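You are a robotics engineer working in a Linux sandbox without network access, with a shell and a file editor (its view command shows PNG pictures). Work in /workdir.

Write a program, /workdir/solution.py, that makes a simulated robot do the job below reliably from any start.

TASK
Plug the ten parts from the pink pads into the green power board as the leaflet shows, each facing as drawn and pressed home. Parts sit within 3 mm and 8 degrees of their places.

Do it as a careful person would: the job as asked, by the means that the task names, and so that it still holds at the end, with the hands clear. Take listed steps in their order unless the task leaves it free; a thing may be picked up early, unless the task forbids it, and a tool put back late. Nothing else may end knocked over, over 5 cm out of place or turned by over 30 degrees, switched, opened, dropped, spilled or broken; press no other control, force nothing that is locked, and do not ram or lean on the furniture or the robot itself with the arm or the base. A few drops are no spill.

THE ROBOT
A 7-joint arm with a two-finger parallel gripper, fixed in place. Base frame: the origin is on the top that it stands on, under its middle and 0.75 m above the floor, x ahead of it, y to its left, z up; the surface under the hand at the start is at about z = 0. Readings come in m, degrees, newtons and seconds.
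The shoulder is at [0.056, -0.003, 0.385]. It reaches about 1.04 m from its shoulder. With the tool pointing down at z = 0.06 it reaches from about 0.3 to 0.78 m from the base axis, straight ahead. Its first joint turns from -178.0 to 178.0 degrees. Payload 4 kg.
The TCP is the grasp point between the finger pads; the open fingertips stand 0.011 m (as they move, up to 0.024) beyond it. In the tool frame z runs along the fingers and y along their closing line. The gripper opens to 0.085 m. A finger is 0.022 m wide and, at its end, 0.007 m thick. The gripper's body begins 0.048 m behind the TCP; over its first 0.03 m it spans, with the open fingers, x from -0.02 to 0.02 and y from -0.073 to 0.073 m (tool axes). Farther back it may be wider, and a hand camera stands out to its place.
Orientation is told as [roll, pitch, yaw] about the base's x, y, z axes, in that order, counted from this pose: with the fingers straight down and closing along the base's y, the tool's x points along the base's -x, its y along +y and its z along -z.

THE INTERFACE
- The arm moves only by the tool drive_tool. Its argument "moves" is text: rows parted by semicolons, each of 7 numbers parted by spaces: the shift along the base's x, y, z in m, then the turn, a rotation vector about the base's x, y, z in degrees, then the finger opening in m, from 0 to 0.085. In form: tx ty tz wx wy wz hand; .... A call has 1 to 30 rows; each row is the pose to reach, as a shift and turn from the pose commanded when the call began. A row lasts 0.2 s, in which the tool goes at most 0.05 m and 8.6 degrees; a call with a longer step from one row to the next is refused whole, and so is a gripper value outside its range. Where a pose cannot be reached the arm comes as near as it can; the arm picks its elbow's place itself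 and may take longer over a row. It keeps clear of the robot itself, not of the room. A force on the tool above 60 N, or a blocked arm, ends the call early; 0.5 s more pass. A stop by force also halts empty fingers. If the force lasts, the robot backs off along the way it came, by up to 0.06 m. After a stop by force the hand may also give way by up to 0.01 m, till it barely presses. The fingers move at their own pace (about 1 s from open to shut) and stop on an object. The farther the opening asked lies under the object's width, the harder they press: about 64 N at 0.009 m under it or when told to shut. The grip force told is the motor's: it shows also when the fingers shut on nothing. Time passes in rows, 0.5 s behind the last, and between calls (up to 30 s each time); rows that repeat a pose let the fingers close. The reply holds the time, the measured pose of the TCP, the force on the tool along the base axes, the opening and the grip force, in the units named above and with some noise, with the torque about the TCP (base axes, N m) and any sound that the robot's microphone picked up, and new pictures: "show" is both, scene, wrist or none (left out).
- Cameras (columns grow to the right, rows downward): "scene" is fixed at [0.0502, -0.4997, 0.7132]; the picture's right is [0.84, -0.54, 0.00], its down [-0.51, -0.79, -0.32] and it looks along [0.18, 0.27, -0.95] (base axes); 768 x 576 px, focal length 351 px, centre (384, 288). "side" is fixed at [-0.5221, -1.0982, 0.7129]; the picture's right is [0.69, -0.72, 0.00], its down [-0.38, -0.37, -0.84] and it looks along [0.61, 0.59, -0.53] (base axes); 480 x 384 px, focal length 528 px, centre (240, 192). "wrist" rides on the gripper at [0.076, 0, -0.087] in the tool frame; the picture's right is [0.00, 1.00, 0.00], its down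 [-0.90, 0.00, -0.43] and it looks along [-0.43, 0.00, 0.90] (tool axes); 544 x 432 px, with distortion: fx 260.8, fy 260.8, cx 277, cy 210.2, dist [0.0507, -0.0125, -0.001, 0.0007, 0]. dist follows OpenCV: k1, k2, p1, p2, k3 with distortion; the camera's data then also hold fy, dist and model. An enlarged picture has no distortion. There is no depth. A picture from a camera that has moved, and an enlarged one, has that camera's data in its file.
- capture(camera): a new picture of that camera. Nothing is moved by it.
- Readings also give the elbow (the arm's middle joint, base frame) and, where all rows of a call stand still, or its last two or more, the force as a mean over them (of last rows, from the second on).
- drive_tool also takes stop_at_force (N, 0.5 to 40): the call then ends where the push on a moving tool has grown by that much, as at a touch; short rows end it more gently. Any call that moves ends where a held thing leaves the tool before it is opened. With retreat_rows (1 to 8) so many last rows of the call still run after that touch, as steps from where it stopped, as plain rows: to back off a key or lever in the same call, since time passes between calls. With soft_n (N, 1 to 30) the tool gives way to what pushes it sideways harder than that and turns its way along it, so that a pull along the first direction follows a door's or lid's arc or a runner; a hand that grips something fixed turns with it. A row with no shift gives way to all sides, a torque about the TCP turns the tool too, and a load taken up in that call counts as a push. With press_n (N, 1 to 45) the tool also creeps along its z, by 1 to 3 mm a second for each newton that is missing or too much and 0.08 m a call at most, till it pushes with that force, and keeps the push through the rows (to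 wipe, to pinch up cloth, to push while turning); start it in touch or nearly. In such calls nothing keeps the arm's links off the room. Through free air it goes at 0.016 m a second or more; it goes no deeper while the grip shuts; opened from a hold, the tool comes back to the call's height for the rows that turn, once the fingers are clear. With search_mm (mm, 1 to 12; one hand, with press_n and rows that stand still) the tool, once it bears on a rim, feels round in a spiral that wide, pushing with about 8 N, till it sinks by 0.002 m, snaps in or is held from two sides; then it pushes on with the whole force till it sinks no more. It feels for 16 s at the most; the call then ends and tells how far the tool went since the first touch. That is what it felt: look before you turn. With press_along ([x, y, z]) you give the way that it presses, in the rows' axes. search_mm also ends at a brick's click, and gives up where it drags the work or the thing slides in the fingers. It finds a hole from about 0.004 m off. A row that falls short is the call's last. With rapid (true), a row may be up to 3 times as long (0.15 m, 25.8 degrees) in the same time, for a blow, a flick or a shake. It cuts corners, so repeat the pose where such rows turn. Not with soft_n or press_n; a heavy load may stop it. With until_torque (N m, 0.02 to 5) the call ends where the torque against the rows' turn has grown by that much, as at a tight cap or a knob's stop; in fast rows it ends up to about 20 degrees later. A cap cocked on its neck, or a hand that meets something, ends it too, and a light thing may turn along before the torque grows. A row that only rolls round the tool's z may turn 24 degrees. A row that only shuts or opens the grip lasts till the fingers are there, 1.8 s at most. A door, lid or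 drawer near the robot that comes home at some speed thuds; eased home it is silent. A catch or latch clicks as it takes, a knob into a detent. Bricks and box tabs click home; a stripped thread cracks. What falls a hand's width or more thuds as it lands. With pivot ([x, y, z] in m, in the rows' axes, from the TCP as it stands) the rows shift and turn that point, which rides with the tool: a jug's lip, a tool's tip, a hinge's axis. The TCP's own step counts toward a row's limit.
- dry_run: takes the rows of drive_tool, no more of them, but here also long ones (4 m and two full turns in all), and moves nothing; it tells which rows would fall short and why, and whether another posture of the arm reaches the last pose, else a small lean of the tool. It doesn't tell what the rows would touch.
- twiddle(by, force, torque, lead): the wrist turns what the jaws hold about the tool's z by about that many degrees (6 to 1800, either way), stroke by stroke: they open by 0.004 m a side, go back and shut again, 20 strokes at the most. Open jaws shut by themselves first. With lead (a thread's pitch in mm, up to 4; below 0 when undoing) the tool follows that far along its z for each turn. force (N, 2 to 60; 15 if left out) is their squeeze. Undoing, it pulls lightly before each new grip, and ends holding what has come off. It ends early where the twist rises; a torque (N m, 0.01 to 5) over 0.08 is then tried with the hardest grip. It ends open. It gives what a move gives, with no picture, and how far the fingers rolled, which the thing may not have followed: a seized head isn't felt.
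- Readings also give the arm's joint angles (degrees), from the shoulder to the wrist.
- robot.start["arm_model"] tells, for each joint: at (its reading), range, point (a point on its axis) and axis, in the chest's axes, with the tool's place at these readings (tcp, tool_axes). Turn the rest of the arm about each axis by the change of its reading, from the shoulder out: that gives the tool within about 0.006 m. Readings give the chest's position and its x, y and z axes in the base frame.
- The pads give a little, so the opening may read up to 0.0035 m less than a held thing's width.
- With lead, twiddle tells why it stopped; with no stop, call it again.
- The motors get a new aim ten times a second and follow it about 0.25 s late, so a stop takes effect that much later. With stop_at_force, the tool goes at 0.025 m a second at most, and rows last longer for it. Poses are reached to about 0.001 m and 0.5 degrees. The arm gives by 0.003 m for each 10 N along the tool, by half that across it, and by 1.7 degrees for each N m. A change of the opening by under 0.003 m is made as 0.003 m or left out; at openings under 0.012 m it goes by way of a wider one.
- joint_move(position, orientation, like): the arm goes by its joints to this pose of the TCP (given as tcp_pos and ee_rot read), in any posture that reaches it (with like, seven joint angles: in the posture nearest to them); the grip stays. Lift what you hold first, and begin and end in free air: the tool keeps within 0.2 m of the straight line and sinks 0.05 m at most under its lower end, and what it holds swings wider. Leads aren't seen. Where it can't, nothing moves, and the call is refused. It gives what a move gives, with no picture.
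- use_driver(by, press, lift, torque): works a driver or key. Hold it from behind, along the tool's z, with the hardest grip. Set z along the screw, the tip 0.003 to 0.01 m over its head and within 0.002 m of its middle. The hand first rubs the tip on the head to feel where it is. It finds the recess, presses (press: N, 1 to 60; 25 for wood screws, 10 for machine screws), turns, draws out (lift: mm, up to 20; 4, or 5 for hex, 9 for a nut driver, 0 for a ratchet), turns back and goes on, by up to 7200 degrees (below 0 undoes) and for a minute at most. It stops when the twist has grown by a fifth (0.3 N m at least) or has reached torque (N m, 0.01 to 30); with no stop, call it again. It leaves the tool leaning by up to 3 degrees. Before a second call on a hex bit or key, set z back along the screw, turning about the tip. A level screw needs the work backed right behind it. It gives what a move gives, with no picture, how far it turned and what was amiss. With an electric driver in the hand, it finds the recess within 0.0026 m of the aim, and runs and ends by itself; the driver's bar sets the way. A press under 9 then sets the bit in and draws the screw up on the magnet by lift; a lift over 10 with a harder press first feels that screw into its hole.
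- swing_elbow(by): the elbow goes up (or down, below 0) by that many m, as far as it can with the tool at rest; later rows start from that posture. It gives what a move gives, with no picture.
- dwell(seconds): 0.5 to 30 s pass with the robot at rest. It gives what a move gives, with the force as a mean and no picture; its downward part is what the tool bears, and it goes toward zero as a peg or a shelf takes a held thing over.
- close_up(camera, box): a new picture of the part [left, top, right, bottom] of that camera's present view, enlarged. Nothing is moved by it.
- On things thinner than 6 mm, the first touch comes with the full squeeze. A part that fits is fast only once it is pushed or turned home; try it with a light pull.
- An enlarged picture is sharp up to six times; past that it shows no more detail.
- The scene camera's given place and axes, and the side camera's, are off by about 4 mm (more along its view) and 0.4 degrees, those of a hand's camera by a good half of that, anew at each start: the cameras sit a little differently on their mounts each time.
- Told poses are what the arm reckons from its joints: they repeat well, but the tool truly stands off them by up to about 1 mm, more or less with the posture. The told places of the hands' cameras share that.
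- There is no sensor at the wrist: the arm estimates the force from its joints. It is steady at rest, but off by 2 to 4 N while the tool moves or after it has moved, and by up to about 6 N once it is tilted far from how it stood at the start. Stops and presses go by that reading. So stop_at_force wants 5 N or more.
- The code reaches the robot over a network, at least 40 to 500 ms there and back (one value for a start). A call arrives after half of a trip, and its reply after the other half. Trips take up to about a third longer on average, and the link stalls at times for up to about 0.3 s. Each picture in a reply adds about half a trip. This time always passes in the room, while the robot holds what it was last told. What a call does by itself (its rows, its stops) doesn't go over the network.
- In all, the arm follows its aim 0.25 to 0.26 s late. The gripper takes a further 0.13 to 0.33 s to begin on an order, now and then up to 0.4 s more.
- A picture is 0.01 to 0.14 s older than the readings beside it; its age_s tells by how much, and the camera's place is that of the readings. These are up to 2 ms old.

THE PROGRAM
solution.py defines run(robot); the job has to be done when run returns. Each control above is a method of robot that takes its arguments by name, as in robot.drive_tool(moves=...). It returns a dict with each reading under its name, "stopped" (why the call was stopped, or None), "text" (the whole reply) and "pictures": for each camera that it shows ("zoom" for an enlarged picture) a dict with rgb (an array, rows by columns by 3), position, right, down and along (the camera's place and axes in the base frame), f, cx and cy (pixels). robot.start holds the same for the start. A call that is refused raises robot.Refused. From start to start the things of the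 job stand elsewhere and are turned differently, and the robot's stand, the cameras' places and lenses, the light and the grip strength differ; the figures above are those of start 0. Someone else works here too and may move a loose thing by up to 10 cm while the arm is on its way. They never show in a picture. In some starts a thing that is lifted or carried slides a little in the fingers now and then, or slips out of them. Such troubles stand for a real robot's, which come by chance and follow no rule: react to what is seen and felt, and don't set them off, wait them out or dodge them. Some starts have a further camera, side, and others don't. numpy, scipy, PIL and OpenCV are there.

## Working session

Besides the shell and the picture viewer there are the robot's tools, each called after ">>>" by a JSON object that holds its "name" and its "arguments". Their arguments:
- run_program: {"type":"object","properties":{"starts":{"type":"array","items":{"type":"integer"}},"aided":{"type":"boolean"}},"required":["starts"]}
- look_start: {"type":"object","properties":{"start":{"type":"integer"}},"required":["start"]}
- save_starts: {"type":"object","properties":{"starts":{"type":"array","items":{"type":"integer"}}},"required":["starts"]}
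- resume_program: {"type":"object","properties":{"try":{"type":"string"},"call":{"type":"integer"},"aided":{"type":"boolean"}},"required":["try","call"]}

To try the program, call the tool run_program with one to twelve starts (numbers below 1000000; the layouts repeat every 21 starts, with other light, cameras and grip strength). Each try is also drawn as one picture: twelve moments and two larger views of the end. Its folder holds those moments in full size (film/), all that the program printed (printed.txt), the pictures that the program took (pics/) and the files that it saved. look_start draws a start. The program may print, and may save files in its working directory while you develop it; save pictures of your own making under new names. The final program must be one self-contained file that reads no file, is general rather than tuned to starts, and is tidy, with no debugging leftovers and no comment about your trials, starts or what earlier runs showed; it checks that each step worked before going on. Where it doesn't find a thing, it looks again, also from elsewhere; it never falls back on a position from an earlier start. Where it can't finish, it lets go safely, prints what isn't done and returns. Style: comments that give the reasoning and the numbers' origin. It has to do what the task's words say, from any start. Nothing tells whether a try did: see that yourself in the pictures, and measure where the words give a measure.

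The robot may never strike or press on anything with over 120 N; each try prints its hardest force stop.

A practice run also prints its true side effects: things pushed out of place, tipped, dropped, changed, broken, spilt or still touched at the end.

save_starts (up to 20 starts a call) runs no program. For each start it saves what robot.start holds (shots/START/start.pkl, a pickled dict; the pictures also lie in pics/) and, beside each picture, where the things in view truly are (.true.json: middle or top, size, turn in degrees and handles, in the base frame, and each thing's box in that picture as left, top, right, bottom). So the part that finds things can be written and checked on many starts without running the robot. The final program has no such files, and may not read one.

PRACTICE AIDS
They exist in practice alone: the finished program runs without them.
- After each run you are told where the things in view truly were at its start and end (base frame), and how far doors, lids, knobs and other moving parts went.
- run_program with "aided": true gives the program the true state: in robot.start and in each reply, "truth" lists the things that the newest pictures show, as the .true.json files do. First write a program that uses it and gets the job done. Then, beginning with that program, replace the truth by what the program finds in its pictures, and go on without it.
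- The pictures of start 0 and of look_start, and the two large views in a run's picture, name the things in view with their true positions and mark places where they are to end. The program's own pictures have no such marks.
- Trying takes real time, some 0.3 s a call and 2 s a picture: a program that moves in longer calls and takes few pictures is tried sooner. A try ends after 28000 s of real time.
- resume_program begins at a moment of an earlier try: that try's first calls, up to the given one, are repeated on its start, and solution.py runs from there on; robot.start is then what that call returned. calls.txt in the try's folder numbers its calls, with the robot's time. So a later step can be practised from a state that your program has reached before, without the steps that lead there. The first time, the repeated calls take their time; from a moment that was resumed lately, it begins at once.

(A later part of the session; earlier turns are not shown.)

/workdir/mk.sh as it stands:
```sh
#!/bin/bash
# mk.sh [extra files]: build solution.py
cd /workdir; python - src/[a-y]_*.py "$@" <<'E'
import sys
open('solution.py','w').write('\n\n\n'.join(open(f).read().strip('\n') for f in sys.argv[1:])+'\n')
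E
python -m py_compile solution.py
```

>>> {"name": "run_program", "arguments": {"starts": [354,355,356,357,358,359,360,361,362,363]}}

```text
start 354: the program ran to its end; ended at 1473 s after 891 calls; force stops 0; side effects: none; picture: runs/060_start354/film.png
truly, at the start (base frame, m): power board middle [0.032, -0.408, 0.016], turned -177.0 degrees; controller module middle [0.1, -0.19, 0.018], turned -92.0 degrees; display module middle [0.093, -0.265, 0.018], turned -2.0 degrees; driver module middle [0.046, -0.179, 0.022], turned -2.0 degrees; driver module middle [0.037, -0.263, 0.022], turned -92.0 degrees; radio module middle [-0.01, -0.219, 0.03], turned -92.0 degrees; relay middle [0.07, -0.557, 0.009], turned -179.0 degrees; relay middle [0.112, -0.686, 0.025], turned -2.0 degrees; red blade fuse middle [0.058, -0.684, 0.02], turned -92.0 degrees; blue blade fuse middle [0.003, -0.673, 0.008], turned -50.0 degrees; terminal plug middle [0.009, -0.707, 0.013], turned 169.0 degrees; relay pad middle [0.064, -0.642, 0.009], turned -92.0 degrees; module pad middle [0.047, -0.221, 0.011], turned -92.0 degrees; pliers middle [0.208, -0.583, 0.008], turned -73.0 degrees
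truly, at the end (base frame, m): power board middle [0.032, -0.408, 0.016], turned -177.0 degrees; controller module middle [0.097, -0.435, 0.032], turned -177.0 degrees; display module middle [0.093, -0.377, 0.032], turned -177.0 degrees; driver module middle [0.038, -0.38, 0.035], turned -177.0 degrees; driver module middle [0.042, -0.44, 0.035], turned -177.0 degrees; radio module middle [0.001, -0.453, 0.044], turned -177.0 degrees; relay middle [-0.002, -0.412, 0.039], turned -177.0 degrees; relay middle [-0.004, -0.37, 0.039], turned -177.0 degrees; red blade fuse middle [-0.043, -0.455, 0.034], turned -177.0 degrees; blue blade fuse middle [-0.046, -0.417, 0.034], turned 3.0 degrees; terminal plug middle [-0.048, -0.373, 0.035], turned -177.0 degrees; lamp circuit board middle [0.225, -0.42, 0.011], turned -99.0 degrees; module pad middle [0.047, -0.221, 0.011], turned -92.0 degrees; solder reel middle [0.215, -0.325, 0.011], turned -90.0 degrees; pliers middle [0.208, -0.583, 0.008], turned -73.0 degrees; relay pad middle [0.064, -0.641, 0.009], turned -92.0 degrees
truly, parts that move: brass wool slides from 0 (shut) to 12 (open) mm: -0 at the start, -0 to -0 on the way, -0 at the end; soldering station switch turns from -10 (shut) to 10 (open) degrees: -10 at the start, -10 to -10 on the way, -10 at the end
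the part slipped out of the fingers; looking again
the part slipped out of the fingers; looking again
All ten parts are plugged in.

start 355: the program ran to its end; ended at 934 s after 633 calls; force stops 0; side effects: none; picture: runs/060_start355/film.png
truly, at the start (base frame, m): power board middle [0.033, -0.42, 0.016], turned -93.0 degrees; controller module middle [0.076, -0.183, 0.018], turned -89.0 degrees; display module middle [0.074, -0.258, 0.018], turned 1.0 degrees; driver module middle [0.022, -0.175, 0.022], turned 1.0 degrees; driver module middle [0.018, -0.259, 0.022], turned -89.0 degrees; radio module middle [-0.032, -0.217, 0.03], turned -89.0 degrees; relay middle [0.031, -0.642, 0.014], turned -103.0 degrees; relay middle [0.094, -0.684, 0.025], turned -5.0 degrees; red blade fuse middle [0.04, -0.68, 0.02], turned -95.0 degrees; blue blade fuse middle [0.002, -0.578, 0.008], turned 93.0 degrees; terminal plug middle [0.136, -0.656, 0.01], turned 1.0 degrees
truly, at the end (base frame, m): power board middle [0.033, -0.421, 0.016], turned -93.0 degrees; controller module middle [0.066, -0.36, 0.032], turned -93.0 degrees; display module middle [0.008, -0.357, 0.032], turned -93.0 degrees; driver module middle [0.066, -0.414, 0.035], turned -93.0 degrees; driver module middle [0.006, -0.411, 0.035], turned -93.0 degrees; radio module middle [0.074, -0.457, 0.044], turned -93.0 degrees; relay middle [0.034, -0.455, 0.039], turned -93.0 degrees; relay middle [-0.008, -0.453, 0.039], turned -93.0 degrees; red blade fuse middle [0.071, -0.501, 0.034], turned -93.0 degrees; blue blade fuse middle [0.034, -0.499, 0.034], turned -93.0 degrees; terminal plug middle [-0.01, -0.497, 0.035], turned -93.0 degrees; module pad middle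 [0.025, -0.216, 0.011], turned -89.0 degrees; pin header offcut middle [0.176, -0.361, 0.001], turned -110.0 degrees; solder reel middle [0.215, -0.325, 0.011], turned -90.0 degrees; lamp circuit board middle [0.225, -0.42, 0.011], turned -99.0 degrees; relay pad middle [0.048, -0.638, 0.009], turned -95.0 degrees
truly, parts that move: brass wool slides from 0 (shut) to 12 (open) mm: -0 at the start, -0 to -0 on the way, -0 at the end; fume extractor switch turns from -10 (shut) to 10 (open) degrees: -10 at the start, -10 to -10 on the way, -10 at the end
All ten parts are plugged in.

start 356: the program ran to its end; ended at 1187 s after 745 calls; force stops 0; side effects: none; picture: runs/060_start356/film.png
truly, at the start (base frame, m): power board middle [0.036, -0.422, 0.016], turned -93.0 degrees; controller module middle [0.11, -0.164, 0.018], turned -87.0 degrees; display module middle [0.11, -0.239, 0.018], turned 3.0 degrees; driver module middle [0.055, -0.158, 0.022], turned 3.0 degrees; driver module middle [0.054, -0.242, 0.022], turned -87.0 degrees; radio module middle [0.003, -0.203, 0.03], turned -87.0 degrees; relay middle [0.041, -0.576, 0.014], turned 127.0 degrees; relay middle [0.102, -0.676, 0.025], turned 5.0 degrees; red blade fuse middle [0.048, -0.681, 0.02], turned -85.0 degrees; blue blade fuse middle [0.119, -0.706, 0.008], turned 89.0 degrees; terminal plug middle [0.077, -0.565, 0.013], turned 46.0 degrees
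truly, at the end (base frame, m): power board middle [0.036, -0.422, 0.016], turned -93.0 degrees; controller module middle [0.07, -0.362, 0.032], turned -93.0 degrees; display module middle [0.012, -0.359, 0.032], turned -94.0 degrees; driver module middle [0.009, -0.413, 0.035], turned -93.0 degrees; driver module middle [0.069, -0.417, 0.035], turned -94.0 degrees; radio module middle [0.077, -0.459, 0.044], turned -93.0 degrees; relay middle [0.036, -0.456, 0.039], turned -94.0 degrees; relay middle [-0.005, -0.454, 0.039], turned -93.0 degrees; red blade fuse middle [0.074, -0.503, 0.034], turned -93.0 degrees; blue blade fuse middle [0.036, -0.501, 0.034], turned 87.0 degrees; terminal plug middle [-0.008, -0.498, 0.035], turned -94.0 degrees; pin header offcut middle [0.176, -0.361, 0.001], turned -110.0 degrees; module pad middle [0.06, -0.2, 0.011], turned -87.0 degrees; solder reel middle [0.215, -0.325, 0.011], turned -90.0 degrees; lamp circuit board middle [0.225, -0.42, 0.011], turned -99.0 degrees; relay pad middle [0.048, -0.638, 0.009], turned -85.0 degrees
truly, parts that move: rover switch turns from -10 (shut) to 10 (open) degrees: -10 at the start, -10 to -10 on the way, -10 at the end; brass wool slides from 0 (shut) to 12 (open) mm: -0 at the start, -0 to -0 on the way, -0 at the end
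the part slipped out of the fingers; looking again
All ten parts are plugged in.

start 357: the program ran to its end; ended at 1381 s after 852 calls; force stops 0; side effects: none; picture: runs/060_start357/film.png
truly, at the start (base frame, m): power board middle [0.026, -0.425, 0.016], turned -94.0 degrees; controller module middle [0.083, -0.174, 0.018], turned -93.0 degrees; display module middle [0.075, -0.248, 0.018], turned -3.0 degrees; driver module middle [0.029, -0.162, 0.022], turned -3.0 degrees; driver module middle [0.019, -0.245, 0.022], turned -93.0 degrees; radio module middle [-0.028, -0.201, 0.03], turned -93.0 degrees; relay middle [0.04, -0.597, 0.025], turned -4.0 degrees; relay middle [0.091, -0.685, 0.025], turned -4.0 degrees; red blade fuse middle [0.037, -0.681, 0.02], turned -94.0 degrees; blue blade fuse middle [0.125, -0.659, 0.008], turned 47.0 degrees; terminal plug middle [0.027, -0.63, 0.013], turned -9.0 degrees
truly, at the end (base frame, m): power board middle [0.026, -0.426, 0.016], turned -94.0 degrees; controller module middle [0.06, -0.365, 0.032], turned -94.0 degrees; display module middle [0.002, -0.362, 0.032], turned -94.0 degrees; driver module middle [-0.002, -0.416, 0.035], turned -94.0 degrees; driver module middle [0.058, -0.42, 0.035], turned -94.0 degrees; radio module middle [0.066, -0.462, 0.044], turned -95.0 degrees; relay middle [-0.016, -0.457, 0.039], turned -94.0 degrees; relay middle [0.026, -0.46, 0.039], turned -94.0 degrees; red blade fuse middle [0.063, -0.506, 0.034], turned 86.0 degrees; blue blade fuse middle [0.025, -0.504, 0.034], turned -94.0 degrees; terminal plug middle [-0.019, -0.501, 0.035], turned -94.0 degrees; pin header offcut middle [0.176, -0.361, 0.001], turned -110.0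 degrees; lamp circuit board middle [0.225, -0.42, 0.011], turned -99.0 degrees; solder reel middle [0.215, -0.325, 0.011], turned -90.0 degrees; relay pad middle [0.045, -0.64, 0.009], turned -94.0 degrees; pliers middle [0.208, -0.583, 0.008], turned -73.0 degrees
truly, parts that move: brass wool slides from 0 (shut) to 12 (open) mm: -0 at the start, -0 to -0 on the way, -0 at the end; rover switch turns from -10 (shut) to 10 (open) degrees: -10 at the start, -10 to -10 on the way, -10 at the end; extractor rotor turns from 0 (shut) to 360 (open) degrees: 0 at the start, 0 to 0 on the way, 0 at the end
the part slipped out of the fingers; looking again
All ten parts are plugged in.

start 358: the program ran to its end; ended at 1173 s after 758 calls; force stops 0; side effects: none; picture: runs/060_start358/film.png
truly, at the start (base frame, m): power board middle [0.34, -0.269, 0.016], turned -45.0 degrees; controller module middle [0.197, -0.06, 0.018], turned -45.0 degrees; display module middle [0.288, -0.119, 0.012], turned -156.0 degrees; driver module middle [0.153, -0.092, 0.022], turned 45.0 degrees; driver module middle [0.209, -0.186, 0.014], turned -94.0 degrees; radio module middle [0.144, -0.16, 0.03], turned -45.0 degrees; relay middle [0.581, -0.383, 0.01], turned 32.0 degrees; relay middle [0.553, -0.418, 0.025], turned 45.0 degrees; red blade fuse middle [0.515, -0.457, 0.02], turned -45.0 degrees; blue blade fuse middle [0.416, -0.37, 0.002], turned 54.0 degrees; terminal plug middle [0.47, -0.532, 0.01], turned 1.0 degrees; lamp circuit board middle [0.456, -0.138, 0.011], turned -54.0 degrees; pin header offcut middle [0.534, -0.147, 0.001], turned -15.0 degrees; pin header offcut middle [0.533, -0.123, 0.001], turned 55.0 degrees;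 brass wool middle [0.509, -0.042, 0.022], slid to -0.0 (shut 0.0, open 0.012); pliers middle [0.559, -0.265, 0.008], turned -28.0 degrees
truly, at the end (base frame, m): power board middle [0.34, -0.269, 0.016], turned -45.0 degrees; controller module middle [0.317, -0.203, 0.032], turned -45.0 degrees; display module middle [0.276, -0.245, 0.032], turned -45.0 degrees; driver module middle [0.357, -0.241, 0.035], turned -45.0 degrees; driver module middle [0.315, -0.283, 0.035], turned -44.0 degrees; radio module middle [0.394, -0.263, 0.044], turned -46.0 degrees; relay middle [0.336, -0.321, 0.039], turned -46.0 degrees; relay middle [0.365, -0.291, 0.039], turned -45.0 degrees; red blade fuse middle [0.425, -0.294, 0.034], turned 135.0 degrees; blue blade fuse middle [0.398, -0.321, 0.034], turned 135.0 degrees; terminal plug middle [0.367, -0.352, 0.035], turned -45.0 degrees; relay pad middle [0.488, -0.425, 0.009], turned -45.0 degrees; pin header offcut middle [0.38, -0.13, 0.001], turned -65.0 degrees; module pad middle [0.184, -0.12, 0.011], turned -45.0 degrees; lamp circuit board middle [0.456, -0.138, 0.011], turned -54.0 degrees; pliers middle [0.559, -0.265, 0.008], turned -28.0 degrees
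truly, parts that move: brass wool slides from 0 (shut) to 12 (open) mm: -0 at the start, -0 to -0 on the way, -0 at the end; soldering station switch turns from -10 (shut) to 10 (open) degrees: -10 at the start, -10 to -10 on the way, -10 at the end
the part slipped out of the fingers; looking again
All ten parts are plugged in.

start 359: the program ran to its end; ended at 1067 s after 658 calls; force stops 0; side effects: none; picture: runs/060_start359/film.png
truly, at the start (base frame, m): power board middle [0.042, -0.427, 0.016], turned -92.0 degrees; controller module middle [0.097, -0.186, 0.018], turned -92.0 degrees; display module middle [0.09, -0.26, 0.018], turned -2.0 degrees; driver module middle [0.043, -0.175, 0.022], turned -2.0 degrees; driver module middle [0.034, -0.259, 0.022], turned -92.0 degrees; radio module middle [-0.013, -0.215, 0.03], turned -92.0 degrees; relay middle [0.043, -0.567, 0.013], turned 135.0 degrees; relay middle [0.106, -0.689, 0.025], turned -1.0 degrees; red blade fuse middle [0.052, -0.688, 0.02], turned -91.0 degrees; blue blade fuse middle [0.108, -0.579, 0.008], turned -1.0 degrees; terminal plug middle [0.004, -0.733, 0.009], turned 124.0 degrees; relay pad middle [0.057, -0.646, 0.009], turned -91.0 degrees
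truly, at the end (base frame, m): power board middle [0.042, -0.428, 0.016], turned -92.0 degrees; controller module middle [0.074, -0.367, 0.032], turned -92.0 degrees; display module middle [0.016, -0.365, 0.032], turned -92.0 degrees; driver module middle [0.014, -0.419, 0.035], turned -92.0 degrees; driver module middle [0.074, -0.422, 0.035], turned -92.0 degrees; radio module middle [0.083, -0.464, 0.044], turned -92.0 degrees; relay middle [0.042, -0.462, 0.039], turned -93.0 degrees; relay middle [0.0, -0.461, 0.039], turned -93.0 degrees; red blade fuse middle [0.08, -0.508, 0.034], turned -93.0 degrees; blue blade fuse middle [0.042, -0.507, 0.034], turned 88.0 degrees; terminal plug middle [-0.002, -0.505, 0.035], turned -93.0 degrees; lamp circuit board middle [0.225, -0.42, 0.011], turned -99.0 degrees; pliers middle [0.208, -0.583, 0.008], turned -73.0 degrees; solder reel middle [0.215, -0.325, 0.011], turned -90.0 degrees; brass wool middle [0.33, -0.39, 0.022], slid to -0.0 (shut 0.0, open 0.012); brass tip cleaner middle [0.33, -0.39, 0.015], turned -90.0 degrees
truly, parts that move: brass wool slides from 0 (shut) to 12 (open) mm: -0 at the start, -0 to -0 on the way, -0 at the end; rover switch turns from -10 (shut) to 10 (open) degrees: -10 at the start, -10 to -10 on the way, -10 at the end
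All ten parts are plugged in.

start 360: the program ran to its end; ended at 1554 s after 773 calls; force stops 0; side effects: none; picture: runs/060_start360/film.png
truly, at the start (base frame, m): power board middle [0.057, -0.43, 0.016], turned -99.0 degrees; controller module middle [0.099, -0.184, 0.018], turned -96.0 degrees; display module middle [0.121, -0.279, 0.01], turned 94.0 degrees; driver module middle [0.046, -0.17, 0.022], turned -6.0 degrees; driver module middle [0.031, -0.253, 0.022], turned -96.0 degrees; radio module middle [-0.013, -0.206, 0.03], turned -96.0 degrees; relay middle [0.032, -0.578, 0.014], turned -12.0 degrees; relay middle [0.095, -0.687, 0.025], turned 0.0 degrees; red blade fuse middle [0.041, -0.687, 0.02], turned -90.0 degrees; blue blade fuse middle [0.129, -0.685, 0.007], turned 47.0 degrees; terminal plug middle [-0.009, -0.684, 0.013], turned 105.0 degrees; fume extractor switch middle [0.52, -0.495, 0.149], turned to -10.0 degrees (shut -10.0, open 10.0); extractor rotor middle [0.513, -0.45, 0.074], turned to 0.0 degrees (shut 0.0, open 360.0); soldering iron middle [0.404, -0.31, 0.036], turned 0.0 degrees; fume extractor middle [0.52, -0.45, 0.073], turned -90.0 degrees; soldering station switch middle [0.458, -0.19, 0.091], turned to -10.0 degrees (shut -10.0, open 10.0)
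truly, at the end (base frame, m): power board middle [0.057, -0.431, 0.016], turned -99.0 degrees; controller module middle [0.097, -0.373, 0.032], turned -99.0 degrees; display module middle [0.039, -0.365, 0.032], turned -99.0 degrees; driver module middle [0.031, -0.419, 0.035], turned -99.0 degrees; driver module middle [0.09, -0.428, 0.035], turned -99.0 degrees; radio module middle [0.094, -0.471, 0.045], turned -100.0 degrees; relay middle [0.013, -0.458, 0.039], turned -99.0 degrees; relay middle [0.054, -0.464, 0.039], turned -99.0 degrees; red blade fuse middle [0.087, -0.514, 0.034], turned 81.0 degrees; blue blade fuse middle [0.049, -0.509, 0.034], turned -99.0 degrees; terminal plug middle [0.006, -0.502, 0.035], turned -99.0 degrees; lamp circuit board middle [0.225, -0.42, 0.011], turned -99.0 degrees; pin header offcut middle [0.176, -0.361, 0.001], turned -110.0 degrees; solder reel middle [0.215, -0.325, 0.011], turned -90.0 degrees; pin header offcut middle [0.273, -0.481, 0.001], turned -60.0 degrees; pliers middle [0.208, -0.583, 0.008], turned -73.0 degrees
truly, parts that move: fume extractor switch turns from -10 (shut) to 10 (open) degrees: -10 at the start, -10 to -10 on the way, -10 at the end; extractor rotor turns from 0 (shut) to 360 (open) degrees: 0 at the start, 0 to 0 on the way, 0 at the end; soldering station switch turns from -10 (shut) to 10 (open) degrees: -10 at the start, -10 to -10 on the way, -10 at the end; brass wool slides from 0 (shut) to 12 (open) mm: -0 at the start, -0 to -0 on the way, -0 at the end
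the part slipped out of the fingers; looking again
All ten parts are plugged in.

start 361: the program ran to its end; ended at 1295 s after 825 calls; force stops 0; side effects: none; picture: runs/060_start361/film.png
truly, at the start (base frame, m): power board middle [0.018, -0.434, 0.016], turned -89.0 degrees; controller module middle [0.064, -0.172, 0.018], turned -86.0 degrees; display module middle [0.065, -0.247, 0.018], turned 4.0 degrees; driver module middle [0.009, -0.167, 0.022], turned 4.0 degrees; driver module middle [0.009, -0.251, 0.022], turned -86.0 degrees; radio module middle [-0.042, -0.212, 0.03], turned -86.0 degrees; relay middle [0.126, -0.731, 0.012], turned -29.0 degrees; relay middle [0.093, -0.686, 0.025], turned -1.0 degrees; red blade fuse middle [0.039, -0.684, 0.02], turned -91.0 degrees; blue blade fuse middle [-0.026, -0.71, 0.008], turned 68.0 degrees; terminal plug middle [0.035, -0.616, 0.013], turned -97.0 degrees; soldering iron middle [0.404, -0.31, 0.036], turned 0.0 degrees; fume extractor switch middle [0.52, -0.495, 0.149], turned to -10.0 degrees (shut -10.0, open 10.0); soldering station switch middle [0.458, -0.19, 0.091], turned to -10.0 degrees (shut -10.0, open 10.0); extractor rotor middle [0.513, -0.45, 0.074], turned to 0.0 degrees (shut 0.0, open 360.0); brass wool middle [0.33, -0.39, 0.022], slid to -0.0 (shut 0.0, open 0.012)
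truly, at the end (base frame, m): power board middle [0.018, -0.435, 0.016], turned -89.0 degrees; controller module middle [0.047, -0.372, 0.032], turned -89.0 degrees; display module middle [-0.011, -0.374, 0.032], turned -89.0 degrees; driver module middle [-0.01, -0.428, 0.035], turned -89.0 degrees; driver module middle [0.05, -0.427, 0.035], turned -89.0 degrees; radio module middle [0.062, -0.469, 0.044], turned -88.0 degrees; relay middle [0.021, -0.469, 0.039], turned -89.0 degrees; relay middle [-0.021, -0.47, 0.039], turned -89.0 degrees; red blade fuse middle [0.062, -0.513, 0.034], turned 91.0 degrees; blue blade fuse middle [0.024, -0.513, 0.034], turned 91.0 degrees; terminal plug middle [-0.02, -0.514, 0.035], turned -90.0 degrees; module pad middle [0.013, -0.208, 0.011], turned -86.0 degrees; pin header offcut middle [0.176, -0.361, 0.001], turned -110.0 degrees; relay pad middle [0.045, -0.642, 0.009], turned -91.0 degrees; solder reel middle [0.215, -0.325, 0.011], turned -90.0 degrees; lamp circuit board middle [0.225, -0.42, 0.011], turned -99.0 degrees
truly, parts that move: fume extractor switch turns from -10 (shut) to 10 (open) degrees: -10 at the start, -10 to -10 on the way, -10 at the end; soldering station switch turns from -10 (shut) to 10 (open) degrees: -10 at the start, -10 to -10 on the way, -10 at the end; extractor rotor turns from 0 (shut) to 360 (open) degrees: 0 at the start, 0 to 0 on the way, 0 at the end; brass wool slides from 0 (shut) to 12 (open) mm: -0 at the start, -0 to -0 on the way, -0 at the end
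All ten parts are plugged in.

start 362: the program ran to its end; ended at 1214 s after 784 calls; force stops 0; side effects: none; picture: runs/060_start362/film.png
truly, at the start (base frame, m): power board middle [0.07, -0.418, 0.016], turned -91.0 degrees; controller module middle [0.099, -0.175, 0.018], turned -93.0 degrees; display module middle [0.09, -0.249, 0.018], turned -3.0 degrees; driver module middle [0.045, -0.162, 0.022], turned -3.0 degrees; driver module middle [0.035, -0.246, 0.022], turned -93.0 degrees; radio module middle [-0.012, -0.201, 0.03], turned -93.0 degrees; relay middle [-0.001, -0.66, 0.014], turned -131.0 degrees; relay middle [0.103, -0.668, 0.025], turned 0.0 degrees; red blade fuse middle [0.049, -0.668, 0.02], turned -90.0 degrees; blue blade fuse middle [0.065, -0.7, 0.008], turned 73.0 degrees; terminal plug middle [0.01, -0.564, 0.013], turned 86.0 degrees; relay pad middle [0.053, -0.626, 0.009], turned -90.0 degrees; module pad middle [0.045, -0.205, 0.011], turned -93.0 degrees
truly, at the end (base frame, m): power board middle [0.07, -0.419, 0.016], turned -91.0 degrees; controller module middle [0.101, -0.357, 0.032], turned -91.0 degrees; display module middle [0.043, -0.357, 0.032], turned -91.0 degrees; driver module middle [0.043, -0.411, 0.035], turned -91.0 degrees; driver module middle [0.103, -0.412, 0.035], turned -91.0 degrees; radio module middle [0.113, -0.454, 0.044], turned -91.0 degrees; relay middle [0.03, -0.453, 0.039], turned -91.0 degrees; relay middle [0.072, -0.453, 0.039], turned -90.0 degrees; red blade fuse middle [0.111, -0.498, 0.034], turned 89.0 degrees; blue blade fuse middle [0.073, -0.497, 0.034], turned -91.0 degrees; terminal plug middle [0.029, -0.497, 0.035], turned -91.0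 degrees; lamp circuit board middle [0.225, -0.42, 0.011], turned -99.0 degrees; solder reel middle [0.215, -0.325, 0.011], turned -90.0 degrees; pliers middle [0.208, -0.583, 0.008], turned -73.0 degrees; brass wool middle [0.33, -0.39, 0.022], slid to -0.0 (shut 0.0, open 0.012); brass tip cleaner middle [0.33, -0.39, 0.015], turned -90.0 degrees
truly, parts that move: brass wool slides from 0 (shut) to 12 (open) mm: -0 at the start, -0 to -0 on the way, -0 at the end
the relay (RELAY 1) is no longer in the fingers; looking again
All ten parts are plugged in.

start 363: the program ran to its end; ended at 1044 s after 687 calls; force stops 0; side effects: none; picture: runs/060_start363/film.png
truly, at the start (base frame, m): power board middle [0.05, -0.43, 0.016], turned -90.0 degrees; controller module middle [0.081, -0.174, 0.018], turned -87.0 degrees; display module middle [0.119, -0.264, 0.01], turned -106.0 degrees; driver module middle [0.026, -0.168, 0.022], turned 3.0 degrees; driver module middle [0.025, -0.252, 0.022], turned -87.0 degrees; radio module middle [-0.026, -0.213, 0.03], turned -87.0 degrees; relay middle [0.037, -0.571, 0.014], turned -5.0 degrees; relay middle [0.095, -0.687, 0.025], turned 0.0 degrees; red blade fuse middle [0.041, -0.687, 0.02], turned -90.0 degrees; blue blade fuse middle [0.15, -0.714, 0.002], turned -74.0 degrees; terminal plug middle [0.037, -0.732, 0.007], turned 179.0 degrees; pliers middle [0.208, -0.583, 0.008], turned -73.0 degrees; lamp circuit board middle [0.225, -0.42, 0.011], turned -99.0 degrees; relay pad middle [0.045, -0.645, 0.009], turned -90.0 degrees; solder reel middle [0.215, -0.325, 0.011], turned -90.0 degrees; brass wool middle [0.33, -0.39, 0.022], slid to -0.0 (shut 0.0, open 0.012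)
truly, at the end (base frame, m): power board middle [0.05, -0.431, 0.016], turned -90.0 degrees; controller module middle [0.08, -0.368, 0.032], turned -90.0 degrees; display module middle [0.022, -0.369, 0.032], turned -90.0 degrees; driver module middle [0.082, -0.423, 0.035], turned -90.0 degrees; driver module middle [0.022, -0.423, 0.035], turned -90.0 degrees; radio module middle [0.093, -0.465, 0.044], turned -90.0 degrees; relay middle [0.052, -0.465, 0.039], turned -90.0 degrees; relay middle [0.01, -0.465, 0.039], turned -90.0 degrees; red blade fuse middle [0.092, -0.509, 0.034], turned -90.0 degrees; blue blade fuse middle [0.054, -0.509, 0.034], turned -90.0 degrees; terminal plug middle [0.01, -0.509, 0.035], turned -90.0 degrees; pin header offcut middle [0.176, -0.361, 0.001], turned -110.0 degrees; module pad middle [0.031, -0.21, 0.011], turned -87.0 degrees; solder reel middle [0.215, -0.325, 0.011], turned -90.0 degrees; lamp circuit board middle [0.225, -0.42, 0.011], turned -99.0 degrees; relay pad middle [0.045, -0.645, 0.009], turned -90.0 degrees
truly, parts that move: brass wool slides from 0 (shut) to 12 (open) mm: -0 at the start, -0 to -0 on the way, -0 at the end
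All ten parts are plugged in.
```

```bash
cd /workdir && ls runs/060_start354 && cp solution.py keep/solution_060.py && ./mk.sh && cmp solution.py keep/solution_060.py && echo "solution.py is the plain build that was run"; for s in 354 355 356 357 358 359 360 361 362 363; do echo "== $s"; cat runs/060_start$s/printed.txt; done; head -5 runs/060_start354/calls.txt; tail -3 runs/060_start354/calls.txt
```

```text
calls.txt
film
film.png
pics
printed.txt
solution.py
solution.py is the plain build that was run
== 354
the part slipped out of the fingers; looking again
the part slipped out of the fingers; looking again
All ten parts are plugged in.
== 355
All ten parts are plugged in.
== 356
the part slipped out of the fingers; looking again
All ten parts are plugged in.
== 357
the part slipped out of the fingers; looking again
All ten parts are plugged in.
== 358
the part slipped out of the fingers; looking again
All ten parts are plugged in.
== 359
All ten parts are plugged in.
== 360
the part slipped out of the fingers; looking again
All ten parts are plugged in.
== 361
All ten parts are plugged in.
== 362
the relay (RELAY 1) is no longer in the fingers; looking again
All ten parts are plugged in.
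== 363
All ten parts are plugged in.
1 2.5 s joint_move
2 4.3 s joint_move
3 4.4 s close_up
4 6.0 s joint_move
5 6.1 s close_up
889 1469.8 s close_up
890 1473.0 s joint_move
891 1473.1 s close_up
```

View /workdir/runs/060_start354/film.png

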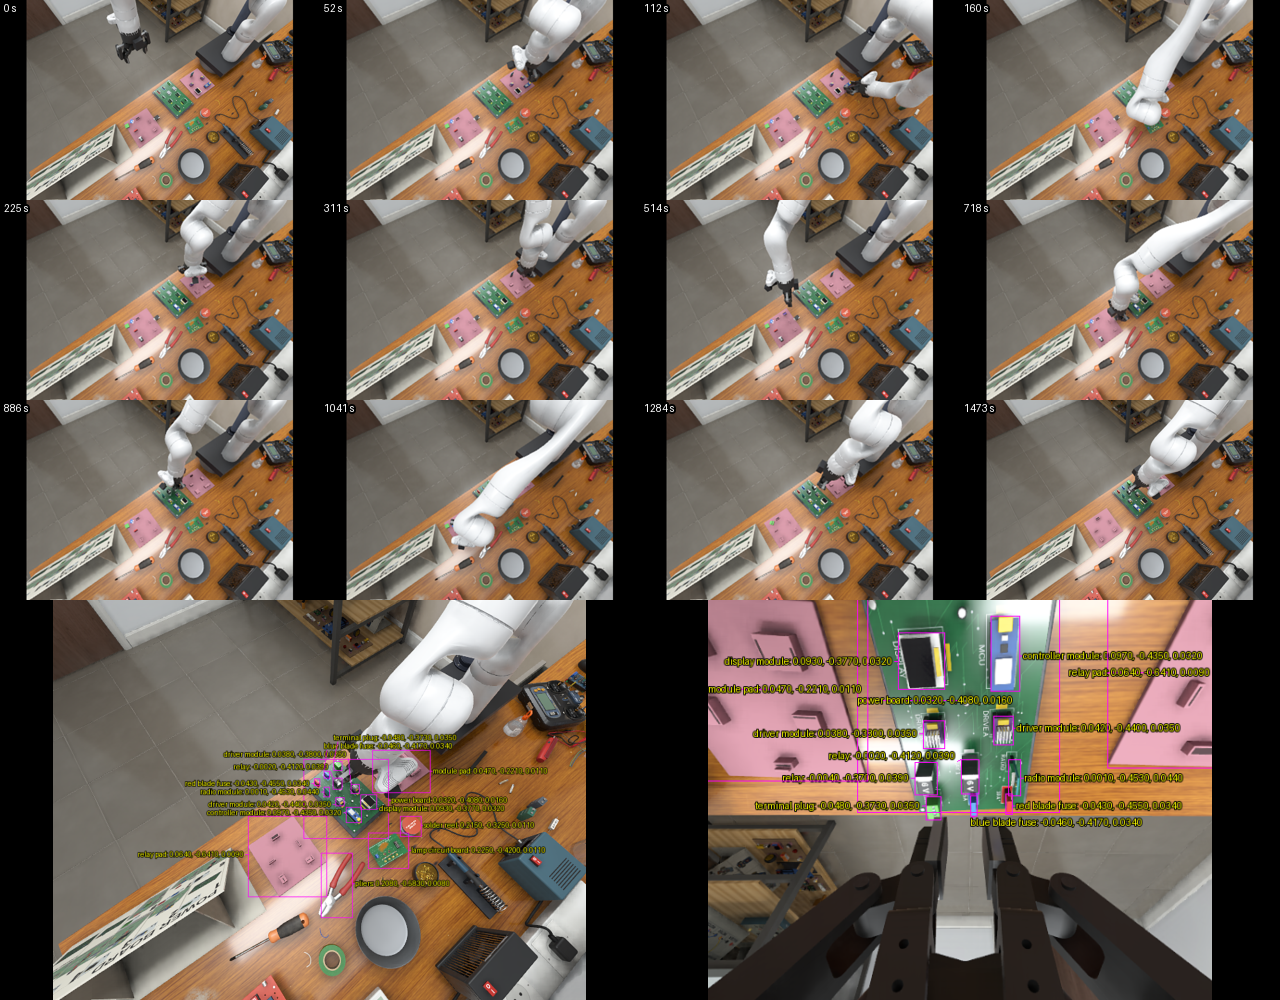

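```bash
cd /workdir && cat > dev/verify060.py <<'E'
import numpy as np
# true end poses as run_program told them: board, controller, display, 2 drivers, radio, 2 relays, red, blue, plug (x y z yaw)
D = {
354:"32 -408 16 -177;97 -435 32 -177;93 -377 32 -177;38 -380 35 -177;42 -440 35 -177;1 -453 44 -177;-2 -412 39 -177;-4 -370 39 -177;-43 -455 34 -177;-46 -417 34 3;-48 -373 35 -177",
355:"33 -421 16 -93;66 -360 32 -93;8 -357 32 -93;66 -414 35 -93;6 -411 35 -93;74 -457 44 -93;34 -455 39 -93;-8 -453 39 -93;71 -501 34 -93;34 -499 34 -93;-10 -497 35 -93",
356:"36 -422 16 -93;70 -362 32 -93;12 -359 32 -94;9 -413 35 -93;69 -417 35 -94;77 -459 44 -93;36 -456 39 -94;-5 -454 39 -93;74 -503 34 -93;36 -501 34 87;-8 -498 35 -94",
357:"26 -426 16 -94;60 -365 32 -94;2 -362 32 -94;-2 -416 35 -94;58 -420 35 -94;66 -462 44 -95;-16 -457 39 -94;26 -460 39 -94;63 -506 34 86;25 -504 34 -94;-19 -501 35 -94",
358:"340 -269 16 -45;317 -203 32 -45;276 -245 32 -45;357 -241 35 -45;315 -283 35 -44;394 -263 44 -46;336 -321 39 -46;365 -291 39 -45;425 -294 34 135;398 -321 34 135;367 -352 35 -45",
359:"42 -428 16 -92;74 -367 32 -92;16 -365 32 -92;14 -419 35 -92;74 -422 35 -92;83 -464 44 -92;42 -462 39 -93;0 -461 39 -93;80 -508 34 -93;42 -507 34 88;-2 -505 35 -93",
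360:"57 -431 16 -99;97 -373 32 -99;39 -365 32 -99;31 -419 35 -99;90 -428 35 -99;94 -471 45 -100;13 -458 39 -99;54 -464 39 -99;87 -514 34 81;49 -509 34 -99;6 -502 35 -99",
361:"18 -435 16 -89;47 -372 32 -89;-11 -374 32 -89;-10 -428 35 -89;50 -427 35 -89;62 -469 44 -88;21 -469 39 -89;-21 -470 39 -89;62 -513 34 91;24 -513 34 91;-20 -514 35 -90",
362:"70 -419 16 -91;101 -357 32 -91;43 -357 32 -91;43 -411 35 -91;103 -412 35 -91;113 -454 44 -91;30 -453 39 -91;72 -453 39 -90;111 -498 34 89;73 -497 34 -91;29 -497 35 -91",
363:"50 -431 16 -90;80 -368 32 -90;22 -369 32 -90;82 -423 35 -90;22 -423 35 -90;93 -465 44 -90;52 -465 39 -90;10 -465 39 -90;92 -509 34 -90;54 -509 34 -90;10 -509 35 -90"}
places = [[(-62.8,30)],[(-62,-28)],[(-8,32),(-8,-28)],[(-8,32),(-8,-28)],[(34,43.3)],[(34,2),(34,-40)],[(34,2),(34,-40)],[(78,42)],[(78,4)],[(78,-40)]]
z = [32,32,35,35,44,39,39,34,34,35]
for s,t in D.items():
    a = np.array([r.split() for r in t.split(';')],float); b=a[0]; c,sn=np.cos(np.radians(b[3])),np.sin(np.radians(b[3]))
    e=[];y=[];h=[];used=set()
    for i,p in enumerate(a[1:]):
        d=p[:2]-b[:2]; q=np.array([c*d[0]+sn*d[1],-sn*d[0]+c*d[1]])
        k=min(places[i],key=lambda k:np.linalg.norm(q-k)); used.add(k); e.append(np.linalg.norm(q-k)); h.append(abs(p[2]-z[i]))
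        m=180 if i in(7,8) else 360; y.append(abs((p[3]-b[3]+m/2)%m-m/2))
    print(s,'sockets',len(used),'worst xy %.1f mm, z %.0f mm, yaw %.0f deg'%(max(e),max(h),max(y)))
E
python dev/verify060.py; ls runs/060_start354/film | tail -5; ls runs/060_start354/pics | tail -4
```

```text
354 sockets 10 worst xy 1.2 mm, z 0 mm, yaw 0 deg
355 sockets 10 worst xy 1.1 mm, z 0 mm, yaw 0 deg
356 sockets 10 worst xy 1.5 mm, z 0 mm, yaw 1 deg
357 sockets 10 worst xy 1.2 mm, z 0 mm, yaw 1 deg
358 sockets 10 worst xy 0.9 mm, z 0 mm, yaw 1 deg
359 sockets 10 worst xy 1.6 mm, z 0 mm, yaw 1 deg
360 sockets 10 worst xy 1.0 mm, z 1 mm, yaw 1 deg
361 sockets 10 worst xy 1.0 mm, z 0 mm, yaw 1 deg
362 sockets 10 worst xy 1.0 mm, z 0 mm, yaw 1 deg
363 sockets 10 worst xy 0.3 mm, z 0 mm, yaw 0 deg
07_718s.png
08_886s.png
09_1041s.png
10_1284s.png
11_1473s.png
948_zoom.json
948_zoom.png
950_zoom.json
950_zoom.png
```

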